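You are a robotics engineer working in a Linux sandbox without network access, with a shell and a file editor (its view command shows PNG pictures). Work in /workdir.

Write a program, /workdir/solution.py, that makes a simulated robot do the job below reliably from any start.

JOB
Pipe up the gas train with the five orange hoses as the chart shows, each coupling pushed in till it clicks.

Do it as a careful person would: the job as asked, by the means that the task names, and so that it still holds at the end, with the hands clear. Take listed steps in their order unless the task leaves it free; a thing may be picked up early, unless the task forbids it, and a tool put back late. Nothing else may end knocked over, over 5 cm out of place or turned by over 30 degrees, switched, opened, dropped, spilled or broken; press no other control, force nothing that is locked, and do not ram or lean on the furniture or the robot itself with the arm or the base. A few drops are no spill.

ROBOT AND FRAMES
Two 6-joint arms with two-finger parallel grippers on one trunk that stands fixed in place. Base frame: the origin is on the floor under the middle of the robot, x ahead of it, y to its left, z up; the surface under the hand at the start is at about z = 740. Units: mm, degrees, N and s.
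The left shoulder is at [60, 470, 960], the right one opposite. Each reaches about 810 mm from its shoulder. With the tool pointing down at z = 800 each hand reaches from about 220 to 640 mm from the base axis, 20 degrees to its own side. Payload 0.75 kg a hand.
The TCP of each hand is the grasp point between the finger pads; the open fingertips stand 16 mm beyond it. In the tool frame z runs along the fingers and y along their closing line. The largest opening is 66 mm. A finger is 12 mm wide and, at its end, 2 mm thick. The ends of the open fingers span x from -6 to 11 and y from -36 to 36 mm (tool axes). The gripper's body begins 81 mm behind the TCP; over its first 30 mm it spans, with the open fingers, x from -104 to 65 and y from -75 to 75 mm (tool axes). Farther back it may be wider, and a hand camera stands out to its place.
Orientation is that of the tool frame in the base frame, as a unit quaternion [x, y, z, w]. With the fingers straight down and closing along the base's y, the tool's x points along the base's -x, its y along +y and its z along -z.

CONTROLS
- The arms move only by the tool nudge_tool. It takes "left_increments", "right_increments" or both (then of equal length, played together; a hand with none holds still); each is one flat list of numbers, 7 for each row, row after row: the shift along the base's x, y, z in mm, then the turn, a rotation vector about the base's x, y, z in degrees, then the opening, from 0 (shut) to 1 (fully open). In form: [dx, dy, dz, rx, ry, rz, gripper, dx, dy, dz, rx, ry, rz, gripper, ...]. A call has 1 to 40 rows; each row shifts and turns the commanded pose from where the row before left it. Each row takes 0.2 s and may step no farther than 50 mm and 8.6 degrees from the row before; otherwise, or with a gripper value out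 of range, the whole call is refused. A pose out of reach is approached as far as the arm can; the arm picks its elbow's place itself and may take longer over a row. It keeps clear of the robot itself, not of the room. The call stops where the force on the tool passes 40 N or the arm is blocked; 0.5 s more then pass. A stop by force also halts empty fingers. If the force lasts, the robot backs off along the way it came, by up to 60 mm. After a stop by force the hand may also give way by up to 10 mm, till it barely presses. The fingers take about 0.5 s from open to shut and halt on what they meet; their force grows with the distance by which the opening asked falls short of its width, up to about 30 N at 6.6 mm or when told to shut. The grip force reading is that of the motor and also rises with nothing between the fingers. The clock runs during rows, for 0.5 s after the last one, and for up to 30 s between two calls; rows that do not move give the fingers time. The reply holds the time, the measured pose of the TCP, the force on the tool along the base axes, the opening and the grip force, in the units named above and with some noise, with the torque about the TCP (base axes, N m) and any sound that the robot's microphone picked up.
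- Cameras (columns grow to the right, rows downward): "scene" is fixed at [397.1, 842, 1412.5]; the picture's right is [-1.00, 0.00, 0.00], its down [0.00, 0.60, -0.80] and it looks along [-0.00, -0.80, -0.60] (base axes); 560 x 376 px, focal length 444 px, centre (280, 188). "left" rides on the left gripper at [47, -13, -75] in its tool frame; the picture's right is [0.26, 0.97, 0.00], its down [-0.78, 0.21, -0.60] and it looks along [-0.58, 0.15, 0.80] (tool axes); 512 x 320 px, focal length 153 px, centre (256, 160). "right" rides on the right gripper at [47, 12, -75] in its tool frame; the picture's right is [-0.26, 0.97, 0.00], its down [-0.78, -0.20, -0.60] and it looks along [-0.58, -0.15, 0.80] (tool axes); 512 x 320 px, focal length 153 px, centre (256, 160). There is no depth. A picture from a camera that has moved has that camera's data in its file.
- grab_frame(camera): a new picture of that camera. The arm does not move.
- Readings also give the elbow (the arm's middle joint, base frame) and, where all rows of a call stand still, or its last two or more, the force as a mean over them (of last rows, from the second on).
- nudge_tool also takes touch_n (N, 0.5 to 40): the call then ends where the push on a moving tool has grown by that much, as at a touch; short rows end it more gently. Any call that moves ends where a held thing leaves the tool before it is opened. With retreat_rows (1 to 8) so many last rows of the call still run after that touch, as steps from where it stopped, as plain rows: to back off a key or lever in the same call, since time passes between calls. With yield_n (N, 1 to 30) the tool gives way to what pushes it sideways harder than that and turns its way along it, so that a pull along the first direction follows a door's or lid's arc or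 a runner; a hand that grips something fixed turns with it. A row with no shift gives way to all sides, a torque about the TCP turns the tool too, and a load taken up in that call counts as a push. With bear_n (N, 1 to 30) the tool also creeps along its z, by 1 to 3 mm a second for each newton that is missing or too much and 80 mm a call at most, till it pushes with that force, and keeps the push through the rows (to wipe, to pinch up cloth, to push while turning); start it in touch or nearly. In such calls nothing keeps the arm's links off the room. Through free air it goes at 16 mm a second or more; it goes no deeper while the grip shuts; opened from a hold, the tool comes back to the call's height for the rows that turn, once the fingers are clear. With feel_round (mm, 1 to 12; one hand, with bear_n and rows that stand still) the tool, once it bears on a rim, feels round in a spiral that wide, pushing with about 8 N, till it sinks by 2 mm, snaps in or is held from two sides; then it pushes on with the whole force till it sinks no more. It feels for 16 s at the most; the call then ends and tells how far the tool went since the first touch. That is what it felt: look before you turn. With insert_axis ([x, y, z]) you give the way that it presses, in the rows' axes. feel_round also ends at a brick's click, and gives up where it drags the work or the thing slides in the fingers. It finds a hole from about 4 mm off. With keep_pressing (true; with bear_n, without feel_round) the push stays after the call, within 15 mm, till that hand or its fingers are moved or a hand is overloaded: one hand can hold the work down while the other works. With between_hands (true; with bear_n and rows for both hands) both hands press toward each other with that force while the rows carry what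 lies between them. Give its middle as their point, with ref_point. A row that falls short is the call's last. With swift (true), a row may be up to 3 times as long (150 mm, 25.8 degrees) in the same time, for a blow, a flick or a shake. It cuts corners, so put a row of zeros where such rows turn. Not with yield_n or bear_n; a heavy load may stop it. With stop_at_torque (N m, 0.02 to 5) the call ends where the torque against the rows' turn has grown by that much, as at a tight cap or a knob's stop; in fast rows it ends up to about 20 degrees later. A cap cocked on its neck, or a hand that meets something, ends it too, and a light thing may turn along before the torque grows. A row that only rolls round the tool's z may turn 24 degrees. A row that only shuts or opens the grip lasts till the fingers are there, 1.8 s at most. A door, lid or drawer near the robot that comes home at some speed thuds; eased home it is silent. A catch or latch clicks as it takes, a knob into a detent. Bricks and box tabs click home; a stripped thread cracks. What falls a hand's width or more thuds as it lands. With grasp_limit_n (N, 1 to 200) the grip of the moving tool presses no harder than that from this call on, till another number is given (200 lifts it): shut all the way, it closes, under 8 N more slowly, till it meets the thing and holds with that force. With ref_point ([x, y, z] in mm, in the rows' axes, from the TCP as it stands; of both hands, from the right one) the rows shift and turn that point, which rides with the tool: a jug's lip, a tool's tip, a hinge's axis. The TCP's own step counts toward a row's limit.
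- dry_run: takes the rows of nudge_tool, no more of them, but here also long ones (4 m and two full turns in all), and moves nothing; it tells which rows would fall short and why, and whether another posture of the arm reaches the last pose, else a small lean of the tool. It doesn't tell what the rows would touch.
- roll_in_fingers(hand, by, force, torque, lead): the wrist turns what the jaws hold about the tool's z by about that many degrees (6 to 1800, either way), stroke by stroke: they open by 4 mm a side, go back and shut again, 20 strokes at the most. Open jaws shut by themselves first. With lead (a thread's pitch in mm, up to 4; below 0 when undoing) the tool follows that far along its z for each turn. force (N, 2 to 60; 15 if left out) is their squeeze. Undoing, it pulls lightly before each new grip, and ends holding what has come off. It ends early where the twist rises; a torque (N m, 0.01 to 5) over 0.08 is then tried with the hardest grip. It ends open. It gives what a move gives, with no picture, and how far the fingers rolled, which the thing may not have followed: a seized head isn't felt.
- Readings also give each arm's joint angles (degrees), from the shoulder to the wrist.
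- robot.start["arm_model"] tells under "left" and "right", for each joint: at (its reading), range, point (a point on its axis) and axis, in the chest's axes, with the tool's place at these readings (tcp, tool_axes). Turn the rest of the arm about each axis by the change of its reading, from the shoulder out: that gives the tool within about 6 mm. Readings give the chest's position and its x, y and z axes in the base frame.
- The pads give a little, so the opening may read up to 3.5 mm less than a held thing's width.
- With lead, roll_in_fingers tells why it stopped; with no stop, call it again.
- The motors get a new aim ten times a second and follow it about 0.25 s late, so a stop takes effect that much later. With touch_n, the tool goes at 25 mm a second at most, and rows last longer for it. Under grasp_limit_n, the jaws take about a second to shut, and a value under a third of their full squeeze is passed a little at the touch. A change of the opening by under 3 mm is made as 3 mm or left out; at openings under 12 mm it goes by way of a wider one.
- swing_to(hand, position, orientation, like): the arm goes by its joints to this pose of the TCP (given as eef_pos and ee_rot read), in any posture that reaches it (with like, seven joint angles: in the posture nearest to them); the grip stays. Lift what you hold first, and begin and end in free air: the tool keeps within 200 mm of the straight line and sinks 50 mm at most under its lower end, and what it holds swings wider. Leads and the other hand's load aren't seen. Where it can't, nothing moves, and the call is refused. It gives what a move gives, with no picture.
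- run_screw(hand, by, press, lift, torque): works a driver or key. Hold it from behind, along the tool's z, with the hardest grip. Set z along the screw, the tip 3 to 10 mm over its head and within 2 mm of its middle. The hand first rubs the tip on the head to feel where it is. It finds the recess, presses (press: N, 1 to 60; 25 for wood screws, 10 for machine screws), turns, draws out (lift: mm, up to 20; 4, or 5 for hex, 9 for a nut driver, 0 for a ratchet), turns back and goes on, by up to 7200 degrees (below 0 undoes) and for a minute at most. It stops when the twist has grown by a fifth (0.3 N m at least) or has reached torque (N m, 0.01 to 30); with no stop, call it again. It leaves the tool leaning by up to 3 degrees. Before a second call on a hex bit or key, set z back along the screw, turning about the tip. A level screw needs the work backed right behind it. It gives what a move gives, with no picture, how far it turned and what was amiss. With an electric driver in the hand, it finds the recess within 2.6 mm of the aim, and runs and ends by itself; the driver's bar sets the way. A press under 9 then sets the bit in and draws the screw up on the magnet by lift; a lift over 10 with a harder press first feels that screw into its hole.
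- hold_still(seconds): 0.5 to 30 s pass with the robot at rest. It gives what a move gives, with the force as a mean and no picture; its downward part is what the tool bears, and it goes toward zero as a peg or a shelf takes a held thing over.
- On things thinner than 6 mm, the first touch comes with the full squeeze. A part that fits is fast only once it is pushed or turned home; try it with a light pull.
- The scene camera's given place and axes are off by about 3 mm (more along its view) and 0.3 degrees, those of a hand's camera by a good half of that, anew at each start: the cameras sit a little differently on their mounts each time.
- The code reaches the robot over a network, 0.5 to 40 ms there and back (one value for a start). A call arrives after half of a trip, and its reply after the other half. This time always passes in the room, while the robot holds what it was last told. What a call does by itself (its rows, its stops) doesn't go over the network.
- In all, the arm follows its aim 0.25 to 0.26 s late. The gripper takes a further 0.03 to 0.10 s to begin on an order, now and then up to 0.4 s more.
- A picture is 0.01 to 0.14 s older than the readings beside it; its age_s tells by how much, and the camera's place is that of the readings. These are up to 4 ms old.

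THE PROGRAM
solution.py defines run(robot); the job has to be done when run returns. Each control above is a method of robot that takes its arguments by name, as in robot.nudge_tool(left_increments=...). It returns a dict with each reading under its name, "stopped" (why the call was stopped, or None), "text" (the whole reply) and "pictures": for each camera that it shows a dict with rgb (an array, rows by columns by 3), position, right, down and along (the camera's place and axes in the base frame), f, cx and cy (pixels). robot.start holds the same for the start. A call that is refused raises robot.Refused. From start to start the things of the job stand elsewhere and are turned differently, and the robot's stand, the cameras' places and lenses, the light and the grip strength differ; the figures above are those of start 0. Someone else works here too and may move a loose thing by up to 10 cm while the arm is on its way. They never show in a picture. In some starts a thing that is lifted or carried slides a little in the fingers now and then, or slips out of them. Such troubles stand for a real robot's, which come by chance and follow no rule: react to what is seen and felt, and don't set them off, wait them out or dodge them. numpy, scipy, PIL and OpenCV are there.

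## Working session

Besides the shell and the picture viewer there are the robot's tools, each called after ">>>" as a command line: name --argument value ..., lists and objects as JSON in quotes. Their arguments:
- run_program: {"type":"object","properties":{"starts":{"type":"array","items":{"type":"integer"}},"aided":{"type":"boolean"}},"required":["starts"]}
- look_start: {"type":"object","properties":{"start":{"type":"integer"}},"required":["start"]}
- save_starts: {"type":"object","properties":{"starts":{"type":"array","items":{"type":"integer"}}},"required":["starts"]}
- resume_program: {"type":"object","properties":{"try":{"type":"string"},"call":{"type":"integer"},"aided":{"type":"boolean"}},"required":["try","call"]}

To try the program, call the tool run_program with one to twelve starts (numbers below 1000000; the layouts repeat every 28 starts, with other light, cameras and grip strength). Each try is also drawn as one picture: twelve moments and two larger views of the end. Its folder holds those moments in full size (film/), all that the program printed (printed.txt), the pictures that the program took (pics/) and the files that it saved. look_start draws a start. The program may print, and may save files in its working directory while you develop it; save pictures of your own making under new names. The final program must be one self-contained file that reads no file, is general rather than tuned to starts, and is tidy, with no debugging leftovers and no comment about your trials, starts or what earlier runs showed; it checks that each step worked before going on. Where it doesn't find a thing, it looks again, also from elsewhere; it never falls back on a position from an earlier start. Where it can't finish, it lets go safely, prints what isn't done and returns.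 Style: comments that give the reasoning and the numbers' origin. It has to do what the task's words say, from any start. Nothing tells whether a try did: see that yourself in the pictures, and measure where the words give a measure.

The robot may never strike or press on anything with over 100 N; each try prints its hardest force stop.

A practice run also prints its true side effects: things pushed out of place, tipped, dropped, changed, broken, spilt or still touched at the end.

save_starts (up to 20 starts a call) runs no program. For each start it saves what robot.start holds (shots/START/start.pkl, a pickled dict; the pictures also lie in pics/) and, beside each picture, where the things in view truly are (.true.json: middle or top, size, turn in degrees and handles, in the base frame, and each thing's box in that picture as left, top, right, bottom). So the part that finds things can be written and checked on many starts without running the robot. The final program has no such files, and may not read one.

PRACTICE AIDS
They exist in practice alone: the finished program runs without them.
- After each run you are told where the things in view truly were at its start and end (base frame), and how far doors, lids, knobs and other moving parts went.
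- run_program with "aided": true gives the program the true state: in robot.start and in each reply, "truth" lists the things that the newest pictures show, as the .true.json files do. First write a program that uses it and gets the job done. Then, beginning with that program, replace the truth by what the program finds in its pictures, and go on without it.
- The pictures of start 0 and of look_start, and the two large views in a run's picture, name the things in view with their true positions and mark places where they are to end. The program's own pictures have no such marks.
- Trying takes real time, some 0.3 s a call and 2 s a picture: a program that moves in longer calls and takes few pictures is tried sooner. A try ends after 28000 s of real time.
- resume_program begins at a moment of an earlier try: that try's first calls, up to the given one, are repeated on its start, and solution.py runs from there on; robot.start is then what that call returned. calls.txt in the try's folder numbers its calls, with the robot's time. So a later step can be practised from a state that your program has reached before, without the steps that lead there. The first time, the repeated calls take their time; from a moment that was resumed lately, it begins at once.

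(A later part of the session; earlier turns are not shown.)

View /workdir/tmp/a.png

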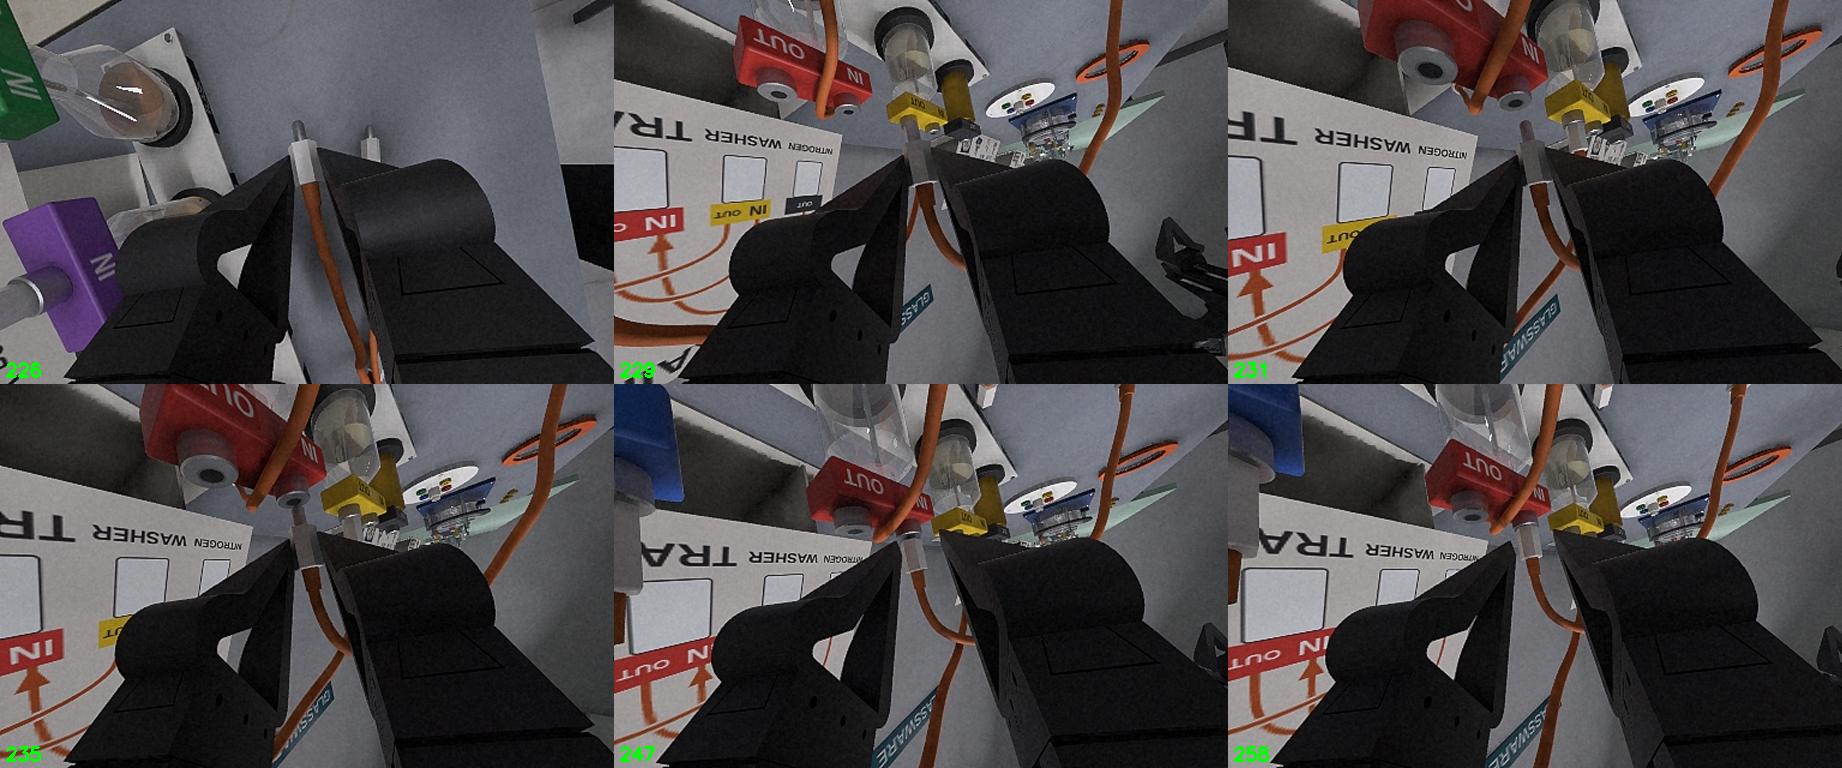

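```bash
cd /workdir && wc -l src/*.py && cat src/e_plan.py
```

```text
   136 src/a_kin.py
   367 src/b_see.py
   374 src/c_find.py
   168 src/d_arm.py
   303 src/e_plan.py
   122 src/f_job.py
   285 src/g_plug.py
   160 src/h_job.py
  1915 total


# ---------------------------------------------------------------- keeping clear

# The hand as spheres in tool axes (x, y, z, radius): one finger with y counted from its pad, and
# the body: rail, the blocks on either side of it, and the wrist.
FINGER_SPHERES = np.array([[-3, 2.5, 13, 3], [6.5, 2.5, 13, 3], [-1, 4, 1, 5], [7, 4, 1, 5], [3, 8, -18, 11],
                           [2, 18, -50, 20]])
BODY_SPHERES = np.array([[0, 58, -96, 19], [0, -58, -96, 19], [0, 25, -96, 25], [0, -25, -96, 25], [48, 0, -92, 21],
                         [-82, 0, -102, 28], [-48, 0, -112, 22], [0, 0, -135, 36], [0, 0, -170, 34], [0, 0, -200, 34]])
PLATFORM_EDGE, PLATFORM_TOP = 185., 835.  # the stand that carries the arms
VESSEL_RADIUS, PLATE_HALF, PLATE_TOP = 35., np.array([44., 350.]), 747.
CHART_GAP = 90.  # nothing goes farther behind the rack than this: the chart stands there


def arm_spheres(side, q, width, held=None):
    """Centres (..., n, 3) and radii of spheres that cover forearm and hand, and a held coupling."""
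    elbow, wrist, tcp, tool, _ = chain(side, q)
    finger = FINGER_SPHERES + [0, width / 2, 0, 0]
    hand = [finger, finger * [1, -1, 1, 1], BODY_SPHERES]
    if held is not None:
        hand.append(np.array([[*held.centre, 9], [*held.centre + held.axis * (TIP - 4), 4]]))
    hand = np.vstack(hand)
    centres = tcp[..., None, :] + hand[:, :3] @ np.swapaxes(tool, -1, -2)
    forearm = wrist[..., None, :] + np.array([[.2], [.4], [.6]]) * (elbow - wrist)[..., None, :]
    return np.concatenate([centres, forearm], -2), np.r_[hand[:, 3], [30] * 3]


def beyond(*excess):
    """The distance from a box or cylinder, given how far a point is past each of its faces."""
    excess = np.array(np.broadcast_arrays(*excess))
    return norm(np.maximum(excess, 0), axis=0) + np.minimum(excess.max(0), 0)


class Room:
    """What the arms have to keep clear of."""

    def __init__(self, calibration):
        self.calibration, self.plugged = calibration, set()
        self.hose = np.zeros((0, 3))  # points along a hose that hangs from the rack
        self.random = np.random.default_rng(0)

    def local(self, points):
        origin, axes = self.calibration.rack()
        return (points - origin) @ axes

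    def port(self, name):
        origin, axes = self.calibration.rack()
        return origin + axes @ PORTS[name]

    def distance(self, points):
        """From the stand and the rack."""
        x, y, z = np.moveaxis(self.local(points), -1, 0)
        across = y - (2.5 - np.clip(np.round(2.5 - y / PITCH), 0, 5)) * PITCH
        gaps = [beyond(points[..., 0] - PLATFORM_EDGE, z - PLATFORM_TOP), CHART_GAP - x,
                beyond(np.hypot(points[..., 0] - 60, abs(points[..., 1]) - 470) - 75, z - 1000),
                beyond(abs(x) - PLATE_HALF[0], abs(y) - PLATE_HALF[1], z - PLATE_TOP),
                beyond(np.hypot(x, across) - VESSEL_RADIUS, z - 825),
                beyond(abs(x) - HEAD_HALF[0], abs(across) - HEAD_HALF[1], z - SOCKET_TOP + RING_HEIGHT)]
        for name in self.plugged:
            gaps.append(beyond(np.hypot(x, y - PORTS[name][1]) - NUT_CORNER, z - SOCKET_TOP - 40))
        return np.min(gaps, 0)

    def clearance(self, side, q, width, held=None, travelling=False, mind_hose=True):
        """The least gap for joint angles (..., 6). The fingertips may touch the table, and a held
        coupling's own hose is no obstacle, except when travelling, which also shuns the space of
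        the finished hoses above the rack and the other arm's side."""
        centres, radii = arm_spheres(side, q, width, held)
        floor = TABLE + np.select([radii > 12, radii < 6], [10, 0 if travelling else -14], 0)
        gaps = np.minimum(self.distance(centres), centres[..., 2] - floor)
        if mind_hose and len(self.hose):
            hose = norm(centres[..., None, :] - self.hose, axis=-1).min(-1) - HOSE_RADIUS
            gaps = np.minimum(gaps, hose + np.where(radii < 12, 0 if travelling else 100, 0))
        if travelling:
            x, y, z = np.moveaxis(self.local(centres), -1, 0)
            gaps = np.min([gaps, beyond(-x - 22, abs(y) - 340, z - 1030), beyond(520 - abs(y), z - 830),
                           centres[..., 1] * OUTWARD[side] + 290], 0)
            # Stretched out, or with its wrist over the shoulder, the arm cannot follow rows.
            reach = norm((chain(side, q)[1] - SHOULDER[side])[..., :2], axis=-1)
            return np.min([(gaps - radii).min(-1), (q[..., 2] - 22 * DEG) * 60, reach - 90], 0)
        return (gaps - radii).min(-1)

    def route(self, side, start, goal, width, held=None, extra=None, mind_hose=True):
        """The shortest clear joint path, straight or bent through one or two places; None if none.
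        Near its ends it need be no clearer than they are. extra(paths) may add to their cost."""
        share = np.linspace(0, 1, 24)[:, None]
        bends = np.array([4 * share * (1 - share), np.sin(2 * np.pi * share) / 2, np.sin(np.pi * share)**.5])
        ends = self.clearance(side, np.array([start, goal]), width, held, True, mind_hose) - 1
        need = np.minimum(14, np.minimum(ends[0] + 70 * share, ends[1] + 70 * (1 - share))[:, 0])
        best, best_cost = np.zeros((3, 6)), np.inf
        for spread in (0, 10, 20, 20, 10, 5, 30, 15, 8, 4):
            count = 60 if spread else 1
            shapes = best + self.random.normal(0, spread * DEG, (count, 3, 6)) * [.7, .7, .7, 1, 1, .5] * .6
            paths = np.clip(start + share * (goal - start) + np.einsum("kso,nkj->nsj", bends, shapes), JOINT_LOW, JOINT_HIGH)
            paths[:, [0, -1]] = start, goal
            short = np.maximum(need - self.clearance(side, paths, width, held, True, mind_hose), 0).sum(1)
            penalty = 30 * short + (extra(paths) if extra else 0)
            cost = path_length(side, paths) + penalty
            k = cost.argmin()
            if cost[k] < best_cost:
                best, best_cost, path, clear, flawless = shapes[k], cost[k], paths[k], short[k] < 8, penalty[k] < 1
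            if flawless and spread in (0, 5):
                break
        return path[1:] if clear else None


def path_length(side, paths):
    """The TCP's way in mm, with 100 mm added for each radian that the tool turns."""
    tcp, tool = forward(side, paths)
    turned = norm(np.diff(tool, axis=-3), axis=(-1, -2)) / np.sqrt(2)
    return (norm(np.diff(tcp, axis=-2), axis=-1) + 100 * turned).sum(-1)


# ---------------------------------------------------------------- choosing grasps

# Openings at which the fingers hold a nut (14 mm over flats, 16 over corners); the pads give 3.5 mm at most.
NUT_WIDTHS = 10., 17.5
AJAR, LOOSE = .44, .36  # openings to take a coupling and to let it go beside its neighbour
CORNER = np.array([9.5, 0, 16])  # the fingertip's corner on the camera's side
BACK_OFF = 45.  # how far the hand stops short of a grasp, to look


def in_hand(slant, lying=True):
    """A held coupling in tool axes. It slants from the fingers toward the camera, which so sees it
    side-on and the socket past it. The fingertip's corner stays 5 mm short of the nut's face, or it
    would land on the socket's ring. A lying nut can be taken only as deep as the table allows."""
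    axis, normal = np.array([np.sin(slant), 0, np.cos(slant)]), np.array([-np.cos(slant), 0, np.sin(slant)])
    depth = NUT_FLAT - 1.5 if lying else NUT_FLAT
    centre = CORNER - 5.5 * axis - (depth - 15.5 * np.cos(slant) * lying) * normal
    return Coupling(centre, axis, np.array([0, 1., 0]))


def holding(held, centre, axis, closing):
    """The TCP and tool axes that put a held coupling at centre along axis, the fingers closing
    as nearly as can be along closing."""
    closing = unit(closing - axis * (closing @ axis))
    pads = unit(np.array([0, 1., 0]) - held.axis * held.axis[1])
    tool = np.c_[np.cross(closing, axis), closing, axis] @ np.array([np.cross(pads, held.axis), pads, held.axis])
    return centre - tool @ held.centre, tool


def posture_cost(side, q):
    """Small for a posture with room to correct in: off the joint limits, elbow and wrist bent."""
    margin = np.minimum(q - JOINT_LOW, JOINT_HIGH - q).min()
    return 2 * sum(max(1 - room / (enough * DEG), 0) for room, enough in ((margin, 15), (q[2] - CRANK, 45), (abs(q[4]), 30)))


def stays_bent(q, other):
    """Whether the wrist keeps well off straight between two near postures."""
    return abs(other - q).max() < 45 * DEG and min(abs(q[4]), abs(other[4])) > STRAIGHT + 4 * DEG and q[4] * other[4] > 0


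class Grasp(NamedTuple):
    cost: float
    side: str
    q: np.ndarray
    held: Coupling  # in tool axes


def grasps(room, side, coupling):
    """Each way that this arm can take the coupling, best first."""
    if coupling.lying:
        across = unit(np.cross(coupling.axis, UP))
        ways = [(turn(coupling.axis * roll * DEG) @ across, abs(roll) / 8) for roll in (0, 10, -10, 20, -20, 30, -30)]
    else:
        ways = [(turn(coupling.axis * roll * DEG) @ coupling.frame[:, 0], 0) for roll in range(0, 360, 15)]
    options, backs = [], []
    for slant in (60, 72, 48, 82):
        held = in_hand(slant * DEG, coupling.lying)
        for closing, cost in ways:
            tcp, tool = holding(held, coupling.centre, coupling.axis, closing)
            for q in inverse(side, tcp, tool):
                back = [b for b in inverse(side, tcp - tool[:, 2] * BACK_OFF, tool) if stays_bent(q, b)]
                if back:
                    options.append(Grasp(cost + abs(slant - 62) / 15 + posture_cost(side, q), side, q, held))
                    backs.append([q, back[0]])
    gaps = room.clearance(side, np.array(backs), AJAR * OPENING).min(1) if options else []
    return sorted([option._replace(cost=option.cost + max(7 - gap, 0) / 3) for option, gap in zip(options, gaps) if gap > 1],
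                  key=lambda option: option.cost)


def seats(room, side, held, port):
    """Costs, joint angles and azimuths of the ways that this arm can hold the coupling over the port."""
    rows, top = [], room.port(port)
    for azimuth in np.arange(-70, 71, 10) * DEG:
        tcp, tool = holding(held, top + UP * NUT_HALF, -UP, heading(azimuth + 90 * DEG))
        for q in inverse(side, tcp, tool):
            for above in inverse(side, tcp + UP * 20, tool):
                if stays_bent(q, above):
                    rows.append([posture_cost(side, q) + (azimuth / (70 * DEG))**2, azimuth, *q, *above])
    rows = np.array(rows).reshape(-1, 14)
    gaps = room.clearance(side, rows[:, 2:8], LOOSE * OPENING)
    rows, gaps = rows[gaps > 1.5], gaps[gaps > 1.5]
    return rows[:, 0] + np.maximum(7 - gaps, 0) / 3, rows[:, 8:], rows[:, 1]


def best_seat(options, q, trail=None):
    """The cost and joint angles of the seat that is best reached from q. If the hose is to hang
    toward the azimuth trail, the hand has to come from another side."""
    costs, joints, azimuths = options
    if not len(costs):
        return np.inf, None
    costs = costs + abs(joints - q) @ [.2, .2, .2, .45, .45, .45]
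    if trail is not None:
        costs = costs + np.maximum(abs(wrapped(trail - azimuths)) - 95 * DEG, 0) / (20 * DEG)
    return costs.min(), joints[costs.argmin()]


class Move(NamedTuple):
    """One coupling's way into a port, or to a place of rest."""
    cost: float = np.inf
    coupling: Coupling = None
    grasp: Grasp = None
    port: str = None
    trail: float = None
    rest: Grasp = None
    bare: bool = False  # the "coupling" is a stretch of bare hose


class Planner:
    """Weighs the moves that are open with the room as it is now."""
    TRAILS = 138 * DEG, -138 * DEG  # a first end's hose should hang in front of the rack, beside the hand

    def __init__(self, room, whim=0.):
        self.room, self.known, self.whim = room, {}, whim  # whim: chance costs, so as not to repeat what failed

    def once(self, key, compute):
            self.known[key] = compute()

    def grasps(self, coupling):
        return self.once(coupling, lambda: [grasp for side in SHOULDER for grasp in grasps(self.room, side, coupling)[:40]])

    def move(self, coupling, port, trail=None):
        best = Move()
        for grasp in self.grasps(coupling):
            options = self.once((grasp.side, port, *grasp.held.centre), lambda: seats(self.room, grasp.side, grasp.held, port))
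            cost = grasp.cost + best_seat(options, grasp.q, trail)[0] + self.whim * self.room.random.random()
            if cost < best.cost:
                best = Move(cost, coupling, grasp, port, trail)
        return best

    def relay(self, coupling, places):
        """The best way to set the coupling down at one of the places, which are given as couplings,
        each with the cost of going on from there."""
        moves = [Move(grasp.cost + rest.cost + onward + .5 * abs(grasp.q - rest.q).sum(), coupling, grasp, rest=rest)
                 for place, onward in places for rest in self.grasps(place) for grasp in self.grasps(coupling)
                 if rest.side == grasp.side and rest.held.axis @ grasp.held.axis > .999]
        return min(moves + [Move()], key=lambda move: move.cost)

    def last_move(self, end, anchor, port):
        """The best way on with a hose's loose end: into its port, or else round to the rack's front."""
        move = self.move(end, port)
        if move.cost > 8:
            places = [hanging(self.room.port(anchor), azimuth * DEG)[1] for azimuth in range(125, 240, 10)]
            detour = self.relay(end, [(place, 2 * self.move(place, port).cost + 4) for place in places])
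            move = min(move, detour, key=lambda move: move.cost)
        return move

    def draw_out(self, anchor, port):
        """The best way to take the hanging hose by its middle and hang it out to the rack's front."""
        hangs = [hanging(self.room.port(anchor), azimuth * DEG) for azimuth in range(135, 230, 15)]
        moves = [self.relay(Coupling(*stretch(self.room.hose, length)),
                            [(Coupling(*stretch(curve, length)), self.move(end, port).cost + self.whim * self.room.random.random())
                             for curve, end in hangs])
                 for length in (180., 210., 240.)]
        return min(moves, key=lambda move: move.cost)._replace(bare=True)

    def first_move(self, coupling, pair):
        """The best way to begin a pair with this coupling, with an eye on the hose's other end."""
        moves = []
        for port, other in (pair, pair[::-1]):
            top = self.room.port(port)
            natural = azimuth_of(coupling.centre - coupling.axis * SPAN - top)
            for trail in self.TRAILS:
                later = self.once((port, trail), lambda: self.move(hanging(top, trail)[1], other).cost)
                move = self.move(coupling, port, trail)
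                moves.append(move._replace(cost=move.cost + later + 1.5 * abs(wrapped(natural - trail))))
        return min(moves, key=lambda move: move.cost)

    def begin(self, hoses, pairs):
        """Share out the hoses among the pairs so that all first moves are easy; returns the easiest."""
        table = [[min((move._replace(cost=move.cost + c.trouble) for c in hose.ends for move in [self.first_move(c, pair)]),
                      key=lambda move: move.cost) for hose in hoses] + [Move()] * len(pairs) for pair in pairs]
        rows, columns = linear_sum_assignment([[min(move.cost, 40) for move in row] for row in table])
        move = min((table[i][j] for i, j in zip(rows, columns)), key=lambda move: move.cost)
        if move.grasp is None:  # what is left lies out of reach of the hand that would have to plug it
            places = [Coupling(np.array([x, y, TABLE + NUT_FLAT]), np.array([0, way, 0.]))
                      for x in (300., 370.) for way in (1, -1) for y in (0, way * 70)]
            places = [(place, min(self.first_move(place, pair).cost for pair in pairs)) for place in places]
            move = min([self.relay(c, [(place, onward + c.trouble + 3 * norm(place.axis - c.axis)) for place, onward in places])
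                        for hose in hoses for c in hose.ends] + [move], key=lambda move: move.cost)
        return move


def hanging(top, azimuth):
    """The curve and free coupling of a hose that is plugged in at top only. As seen in the
    pictures, it arches 100 mm over the socket and stands on its tip some 205 mm away."""
    end = Coupling(top * [1, 1, 0] + heading(azimuth) * 205 + UP * (TABLE + 23), heading(azimuth) * .35 - UP * .937)
    u = np.linspace(0, 1, 30)[:, None]
    knots = [top + UP * 30, top + UP * 170, end.centre - end.axis * 200, end.centre - end.axis * 20]
    return sum(k * w * u**n * (1 - u)**(3 - n) for n, (k, w) in enumerate(zip(knots, (1, 3, 3, 1)))), end
```

```bash
cd /workdir && cat src/f_job.py src/g_plug.py
```

```text
# ---------------------------------------------------------------- moving and looking

class Trouble(Exception):
    """A step did not work; the job looks again and goes on from what it sees."""


class Body:
    """Both arms and the cameras. One arm works at a time, while the other waits at its side."""

    def __init__(self, robot):
        self.robot, self.calibration = robot, Calibration(robot.start)
        self.room = Room(self.calibration)
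        self.arms = {side: Arm(robot, side, self.calibration) for side in SHOULDER}
        self.arm = self.arms["right"]

    def picture(self, arm):
        view = View(self.robot.grab_frame(camera=arm.side)["pictures"][arm.side])
        self.calibration.adopt(view, arm.side, arm.read, arm.width)
        return view

    def look(self):
        """The working hand's view, lined up with the rack where that shows."""
        view = self.picture(self.arm)
        view.pinned = self.calibration.update(view, self.room.plugged)
        note("view", eye=view.eye, axes=view.axes, pinned=view.pinned, clear=view.clear > .5, rack=self.calibration.rack(), q=self.arm.q) #D
        return view

    def scene(self):
        """The fixed camera's view, lined up with the rack."""
        view = View(self.robot.grab_frame(camera="scene")["pictures"]["scene"])
        origin, axes = self.calibration.rack()
        x = fit_edges([view], RackModel(self.room.plugged), origin, axes, view.eye, np.diag([6] * 3 + [.3 * DEG] * 3)**2,
                      [(9, 4), (6, 2.5), (4, 1.5), (3, .8)])[0]
        view.eye, view.axes = view.eye - x[:3], turn(-x[3:]) @ view.axes
        note("view", eye=view.eye, axes=view.axes, pinned=True, clear=view.clear > .5, rack=self.calibration.rack()) #D
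        return view

    def travel(self, goal, held=None, extra=None, **options):
        """Take the working arm to these joint angles, round what is in the way."""
        arm = self.arm
        width = max(arm.width, options.get("grip", 0) * OPENING)
        for _ in range(3):
            routes = (self.room.route(arm.side, arm.q, goal, width, held, extra, mind_hose)
                      for mind_hose in (True, True, False))  # at worst a hanging hose may be brushed aside
            path = next((path for path in routes if path is not None), None)
            if path is None:
                raise Trouble("there is no clear way")
            if arm.go(path, **options):
                return
            if arm.stopped:  # else the arm has only fallen behind its rows, and may go on from there
                break
        raise Trouble("the arm was stopped on its way")

    def posture(self, side, tcp, azimuth, pitch):
        """Joint angles that put the empty hand there (angles in degrees), or None."""
        options = [q for q in inverse(side, np.array(tcp, float), pointing(azimuth * DEG, pitch * DEG))
                   if self.room.clearance(side, q, OPENING, travelling=True) > 8]
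        return min(options, key=lambda q: abs(q - self.arms[side].q).sum() + abs(q[3]), default=None)

    def park(self):
        s = OUTWARD[self.arm.side]
        for place in ([310, s * 400, 1070], [260, s * 430, 1130]):
            q = self.posture(self.arm.side, place, -s * 30, 20)
            if q is not None:
                return self.travel(q, grip=1., pace=45.)

    def use(self, side):
        if side != self.arm.side:
            self.park()
            self.arm = self.arms[side]
        return self.arm

    def looks_from(self, stations, sides=None):
        """A view from each station (place, azimuth, pitch) that an arm can get to."""
        views = []
        for station in stations:
            for side in sides or sorted(self.arms, key=lambda side: side != self.arm.side):
                q = self.posture(side, *station)
                if q is not None:
                    self.use(side)
                    self.travel(q, grip=1., pace=45.)
                    views.append(self.look())
                    break
        return views

    def close_up(self, point):
        """Up to two near views of a point, from sides at least 50 degrees apart."""
        views, taken = [], []
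        for azimuth in sorted(range(-90, 91, 15), key=lambda azimuth: abs(abs(azimuth) - 30) + self.room.random.uniform(0, 10)):
            if len(views) < 2 and all(abs(azimuth - other) >= 50 for other in taken):
                for distance, pitch in ((90, 50), (110, 35), (130, 15)):
                    new = self.looks_from([(point - pointing(azimuth * DEG, pitch * DEG)[:, 2] * distance, azimuth, pitch)])
                    if new:
                        views, taken = views + new, taken + [azimuth]
                        break
        return views

    def calibrate(self):
        """Find the rack, then look at it from varied postures till both arms know where they are."""
        for height, pitch in ((1080, 22), (1130, 10), (1040, 35)):
            views = []
            for side in sorted(self.arms, key=lambda side: -OUTWARD[side] * self.arms[side].pose()[0][1]):
                arm, s = self.arms[side], OUTWARD[side]
                options = inverse(side, np.array([320, s * 230, height]), pointing(-s * 15 * DEG, pitch * DEG))
                arm.swing(min(options, key=lambda q: abs(q - arm.read).sum()))
                views.append(self.picture(arm))
            scene = View(self.robot.grab_frame(camera="scene")["pictures"]["scene"])
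            self.calibration.begin(*find_rack(views + [scene]))
            if all([self.calibration.update(view) for view in views]):
                break
            print("rack not found", self.calibration.rack(), [v.fit for v in views]) #D
        else:
            raise Trouble("the rack was not found")
        for side, s in OUTWARD.items():
            x, y = self.calibration.rack()[0][:2]
            views = self.looks_from([([x - 150, y + s * 290, 980], -s * 40, 30), ([x - 90, s * 170, 935], s * 10, 55),
                                     ([x - 170, s * 110, 1010], s * 15, 22)], [side])
            print("rack", self.calibration.rack()[0], [np.round(v.fit, 2).tolist() for v in views]) #D
            if sum(view.pinned for view in views) < 2:
                raise Trouble("the rack does not show as expected")


# ---------------------------------------------------------------- one coupling

class Fitter(Body):
    """Takes a coupling, carries it to a socket and pushes it home."""

    def __init__(self, robot):
        super().__init__(robot)
        self.held = None  # the coupling in tool axes, as last seen in free air
        self.rest_at = None  # joint angles at which it can be set down
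        self.home = set()  # the ports whose coupling is latched
        self.doubted = None  # a port in which a mishap may have left a coupling

    def pick(self, coupling, grasp):
        """Take the coupling, looking again on the way: it may have been moved."""
        arm, held = self.use(grasp.side), grasp.held
        tcp, tool = forward(arm.side, grasp.q)
        self.travel(line(arm.side, grasp.q, tcp - tool[:, 2] * BACK_OFF)[-1], grip=AJAR, rest=2)
        for back, radius in ((12, 24), (0, 8), (0, 6)):
            view = self.look()
            self.calibration.place(view)
            seen = refind(coupling, view, radius)
            if seen is None and back:
                raise Trouble("the coupling is not where it was")
            coupling = (seen or coupling).laid()  # close up, the fingers' shadow may hide it
            self.truth("pick", coupling) #D
            tool = holding(held, coupling.centre, coupling.axis, tool[:, 1])[1]
            if norm(arm.at(held.centre) - coupling.centre) < 2:
                break
            if not arm.move(coupling.centre - tool[:, 2] * back, tool, held.centre, None if back else 1.5, pace=20.):
                raise Trouble("the hand was stopped while reaching")
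        held = coupling.within(*arm.pose())
        arm.fingers(0.)
        self.held, self.rest_at = Coupling(held.centre * [1, 0, 1], unit(held.axis * [1, 0, 1]), held.frame[:, 1]), arm.q
        print("   closed", arm.width, held.centre, "slant %.1f" % (np.arctan2(held.axis[0], held.axis[2]) / DEG)) #D
        self.check_grip()
        self.room.hose = self.room.hose[:0]

    def pinch(self, grasp):
        """Take a hanging hose itself, well into the fingers."""
        arm = self.use(grasp.side)
        tcp, tool = forward(arm.side, grasp.q)
        self.travel(line(arm.side, grasp.q, tcp - tool[:, 2] * BACK_OFF)[-1], grip=AJAR)
        if not (arm.move(tcp + tool[:, 2] * 6, tool, within=3, pace=20.) and arm.fingers(0.) and 2 < arm.width < NUT_WIDTHS[0]):
            raise Trouble("the hose is not between the fingers")
        self.held, self.room.hose = grasp.held, self.room.hose[:0]

    def check_grip(self):
        if not NUT_WIDTHS[0] < self.arm.width < NUT_WIDTHS[1]:
            raise Trouble("the nut is not between the fingers")

    def see_held(self, view, free=True):
        """The coupling in tool axes as the view shows it; it may have slid or swung between the pads.
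        Near the socket its edges run into the ring's, so there only a plain change is believed."""
        self.check_grip()
        pose, held = self.calibration.tool_pose(view), self.held
        tries = []
        for slide, swing in ((0, 0), (5, 0), (-5, 0), (0, 14), (0, -14), (10, 0), (-10, 0)):
            guess = Coupling(held.centre + held.axis * slide, about(1, swing * DEG) @ held.axis, held.frame[:, 1])
            tries.append(guess.moved(*pose).fit([view], 2.5, 4, 6))
            tries[-1].score -= .03 * bool(slide or swing)
        seen = surest(tries).fit_any_roll([view], 2, 4, 3)
        sight = about(2, azimuth_of(seen.centre - view.eye))
        unchanged = held.moved(*pose).fit([view], (.2, .6, .5), (1.5, .5, .5), 3, sight)
        if free or seen.score > unchanged.score + .08:
            self.held = seen.within(*pose)
        else:
            seen = unchanged
        self.truth("held", seen) #D
        found = seen.within(*pose); print("   held", seen is unchanged, "%.2f" % seen.score, [round(c.score, 2) for c in tries], found.centre, "slant %.1f side %.1f" % (np.arctan2(found.axis[0], found.axis[2]) / DEG, found.axis[1] / DEG)) #D
        note("held", centre=seen.centre, frame=seen.frame) #D
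        if seen.score < .3:
            raise Trouble("the coupling does not show in the hand")
        return seen.within(*pose)

    def carry(self, port, trail=None, anchor=None):
        """Bring the held coupling upright over the port. trail is the azimuth in which the hose
        should hang, anchor the port that holds its other end."""
        arm, room, tcp = self.arm, self.room, self.arm.pose()[0]
        back = -self.calibration.rack()[1][:, 0]
        if not arm.move(tcp + UP * (40 if anchor else 70) + back * np.clip(room.local(tcp)[0] + 130, 0, 40), pace=25.):
            raise Trouble("the hose is caught")
        held = self.see_held(self.look())
        q = best_seat(seats(room, arm.side, held, port), arm.q, trail)[1]
        if q is None:
            raise Trouble("the port cannot be reached with this grip")
        top, tool = room.port(port), forward(arm.side, q)[1]
        before = line(arm.side, q, top + UP * 32 + back * 65, point=held.tip)[-1]
        print("   seat az %.0f" % (azimuth_of(tool[:, 2]) / DEG), q / DEG, "from", arm.q / DEG) #D

        def strain(paths):
            """A cost for going high, or farther from the anchor than the hose allows with ease."""
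            tcp = forward(arm.side, paths)[0]
            tight = np.maximum(norm(tcp - room.port(anchor) - UP * 35, axis=-1) - 270, 0) if anchor else 0
            return 3 * (tight + np.maximum(tcp[..., 2] - 1000, 0)).sum(-1)

        if trail is not None:
            # Held high and leaning, the coupling lets its hose fall over to that side.
            lean = turn(np.cross(UP, heading(trail)) * 26 * DEG)
            self.travel(line(arm.side, before, top + UP * 70 + back * 100, lean @ tool, held.tip)[-1], held, strain, pace=25., rest=3)
            self.check_grip()
        self.travel(before, held, strain, pace=25., rest=2)
        held = self.see_held(self.look())
        if not arm.move(top + UP * 12, self.upright(held), held.tip, pace=15.):
            raise Trouble("the hand was stopped near the port")

    def upright(self, held):
        """The tool axes, near the present ones, at which the held coupling points straight down."""
        tool = self.arm.pose()[1]
        return turn(np.cross(tool @ held.axis, -UP)) @ tool

    def line_up(self, port):
        """Steer the stem to 3 mm over the socket, seeing both in one picture. Returns the coupling in
        tool axes, and where the arm's readings put its tip when that is in the socket's mouth."""
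        arm = self.arm
        for _ in range(6):
            view = self.look()
            tcp, tool = self.calibration.tool_pose(view)
            held = self.see_held(view, free=(tcp + tool @ self.held.tip)[2] > self.room.port(port)[2] + 7)
            miss = tcp + tool @ held.tip - self.room.port(port)
            mouth, tilt = arm.at(held.tip) - miss, norm((tool @ held.axis)[:2])
            az = azimuth_of(tool[:, 2]); print("   sight", view.pinned, np.round(view.fit, 2), "miss", miss @ about(2, az), "tilt", (tool @ held.axis @ about(2, az))[:2] / DEG, "fk-seen", arm.pose()[0] - tcp) #D
            if view.pinned and norm(miss[:2]) < 2 and 1 < miss[2] < 6 and tilt < 3 * DEG:
                return held, mouth
            if not arm.poise(mouth + UP * 3, self.upright(held), held.tip):
                break
        raise Trouble("the stem could not be lined up")

    def enter(self, port):
        """Set the stem down on the likeliest spots till it sinks in; returns the coupling in tool axes,
        the socket's mouth and the tool's axes. The camera looks nearly level, so its aim is good to
        0.6 mm across the line of sight but only to 1.5 mm along it. That is mostly an unseen tilt,
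        which the hand makes up for at each spot."""
        arm, spots = self.arm, np.mgrid[-7:7.1:.25, -3:3.1:.25, 0:1].reshape(3, -1).T
        chance = np.exp(-.5 * ((spots / [1.7, .7, 1])**2).sum(1))
        catches = np.exp(-(norm(spots[:, None] - spots, axis=2) / 1.3)**4)  # the rounded tip finds its way
        for _ in range(5):
            held, mouth = self.line_up(port)
            frame = about(2, azimuth_of(mouth - arm.at(self.calibration.mount(arm.side)[0])))
            upright, arm.heard = self.upright(held), ""
            for _ in range(4):
                offset = spots[(catches @ chance).argmax()]
                spot, tool = mouth + frame @ offset, turn(-frame[:, 1] * .7 * offset[0] / TIP) @ upright
                if not arm.poise(spot + UP * 2.5, tool, held.tip):
                    break
                poised, goal = (arm.at(held.tip) - mouth) @ frame, spot - UP
                # Only a push straight down will do: with any load from the side, friction locks the stem.
                for force, depth in ((3, 1.2), (5, 1.8), (8, 4.5)):
                    arm.lower(goal, tool, held.tip, force)
                    self.check_grip()
                    goal = arm.at(held.tip)
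                    print("   spot", force, offset[:2], "poised", poised, "landed", (goal - mouth) @ frame, arm.force @ frame) #D
                    if mouth[2] - goal[2] > 4.5:
                        return held, mouth, tool
                    if mouth[2] - goal[2] < depth:
                        break
                chance *= 1 - .8 * catches[norm((spots - (poised + offset) / 2)[:, :2], axis=1).argmin()]
                arm.move(goal * [1, 1, 0] + UP * (mouth[2] + 3), tool, held.tip, pace=6., learn=0)
                if force == 8:  # that may have swung the coupling between the pads
                    break
            arm.move(mouth + UP * 12, upright, held.tip, pace=10.)
        raise Trouble("the socket's bore was not found")

    def push(self, point, tool, forces, lowest, sway=False):
        """Push a point of the tool down, harder step by step, till the latch clicks. A coupling that
        leans by 5 degrees may jam; with sway, the hand then levers it to and fro under the load."""
        arm, start, ahead = self.arm, self.arm.at(point), level(tool[:, 2])

        def gives(force, aside=0):
            arm.lower(np.r_[(start + ahead * aside)[:2], arm.at(point)[2]], tool, point, force)
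            frame = about(2, azimuth_of(ahead)); print("   push %.0f %.0f" % (force, aside), (arm.at(point) - start) @ frame, arm.force @ frame, arm.heard) #D
            return arm.clicked or arm.stopped or arm.at(point)[2] < lowest

        for force in forces:
            if gives(force):
                break
            if sway and (norm(arm.force) > 33 or force == forces[-1]):  # at 40 N a call is stopped
                any(gives(force - 2, way * aside) for way in (1, -1) for aside in range(2, 15, 2)
                    if way * (arm.at(point) - start) @ ahead < 3 and norm(arm.force) < 38)
                break
        arm.lower(arm.at(point), arm.pose()[1], point, pace=15., rest=1)

    def push_from_behind(self, port, gap, view):
        """Shut on the sleeve and push on the nut's rear face, which takes no friction. False if the
        fingers did not get there."""
        arm, tool = self.arm, self.arm.pose()[1]
        rear = self.room.port(port) + UP * 2 * NUT_HALF + arm.pose()[0] - self.calibration.tool_pose(view)[0]
        goal = rear + UP * (gap + 3) + level(tool[:, 2]) * 3.5
        pushed = (arm.move(goal + UP * 2, tool, CORNER, pace=15.) and arm.poise(goal, tool, CORNER)
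                  and arm.fingers(0.) and 4 < arm.width < NUT_WIDTHS[0])
        print("   behind", gap, arm.width) #D
        if pushed:
            tip = CORNER + (rear - UP * (NUT_HALF + TIP - gap) - goal) @ tool
            self.push(tip, tool, np.arange(9, 32 if gap > 1.5 else 24, 2.), arm.at(tip)[2] - gap - 7, sway=gap > 1.5)
        self.let_go()
        return pushed

    def let_go(self):
        """Open and draw back from a socket, level so as to leave the coupling alone."""
        arm = self.arm
        arm.fingers(LOOSE)
        self.held = None
        tcp, tool = arm.pose()
        arm.move(tcp - level(tool[:, 2]) * 35 + UP * 6, pace=15.)

    def step_back(self):
        tcp, tool = self.arm.pose()
        self.arm.move(tcp - level(tool[:, 2]) * 30 - self.calibration.rack()[1][:, 0] * 30 + UP * 15, pace=25.)

    def face(self, port):
        """Bring an empty hand before a port, from a side chosen partly by chance."""
        options = [(cost + self.room.random.uniform(0, 1.5), side, q) for side in self.arms
                   for cost, q, _ in zip(*seats(self.room, side, in_hand(62 * DEG, False), port))]
        if not options:
            raise Trouble("the port cannot be reached")
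        _, side, q = min(options, key=lambda option: option[0])
        arm, (tcp, tool) = self.use(side), forward(side, q)
        self.travel(line(side, q, tcp - level(tool[:, 2]) * 65 - self.calibration.rack()[1][:, 0] * 30)[-1], grip=LOOSE)
        arm.go(line(side, q, tcp - level(tool[:, 2]) * 40 - UP * 10)[-1:], pace=20.)
        arm.heard = ""

    def seat(self, port, facing=False):
        """See to it that the coupling in this port is home: it has clicked, or it is flush after a
        firm push. Short of its latch it stands 2 to 7 mm proud; a picture tells that to about 1.5."""
        missed = 0
        for attempt in range(6):
            if not facing:
                self.face(port)
            view, pushed = self.look(), False
            gap = standing([view], self.room.port(port))
            if gap is not None and (gap > 3 or not self.arm.clicked):
                self.arm.heard = ""
                pushed = self.push_from_behind(port, gap, view)
                gap = standing([self.look()], self.room.port(port))
            self.truth("seat", Coupling(self.room.port(port) + UP * NUT_HALF, -UP)) #D
            self.step_back()
            if (gap is None or gap <= 3) if self.arm.clicked else (pushed and gap is not None and gap < 1.2):
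                print("SEATED", port, self.arm.clicked, gap and round(gap, 1), attempt) #D
                self.home.add(port)
                self.doubted = None
                return
            facing, missed = False, missed + (gap is None)
            if missed == 2:
                self.room.plugged.discard(port)
                self.doubted = port
                raise Trouble("the coupling does not stand in its socket")
        raise Trouble("the coupling does not latch")

    def plug(self, move, anchor=None):
        self.pick(move.coupling, move.grasp)
        self.carry(move.port, move.trail, anchor)
        self.doubted = move.port
        held, mouth, tool = self.enter(move.port)
        # The pads' friction carries a good half of their squeeze; home is 13 mm in.
        self.push(held.tip, tool, np.linspace(.24, .48, 4) * self.arm.squeeze, mouth[2] - 16)
        self.room.plugged.add(move.port)
        self.let_go()
        self.seat(move.port, facing=True)

    def relay(self, move):
        """Set a coupling down where the other hand, or another grip, can take it on."""
        if move.bare:
            self.pinch(move.grasp)
        else:
            self.pick(move.coupling, move.grasp)
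        self.rest_at = move.rest.q
        self.put_down()

    def put_down(self):
        """Set down what is still held, open and draw back."""
        arm = self.arm
        if self.held is not None and arm.width > 2 and norm(arm.pose()[0] - forward(arm.side, self.rest_at)[0]) > 15:
            tcp, tool = forward(arm.side, self.rest_at)
            arm.move(arm.pose()[0] + UP * 25, pace=15.)
            try:
                self.travel(line(arm.side, self.rest_at, tcp + UP * 45)[-1], self.held, pace=25.)
                arm.move(tcp + UP * 4, tool, pace=15., touch_n=14)
            except Trouble as trouble:
                print("Letting go here:", trouble)
        self.held = None
        if arm.grip < 1:
            arm.fingers(AJAR)
            tcp, tool = arm.pose()
            arm.move(tcp - tool[:, 2] * BACK_OFF + UP * 10, pace=20.)
```

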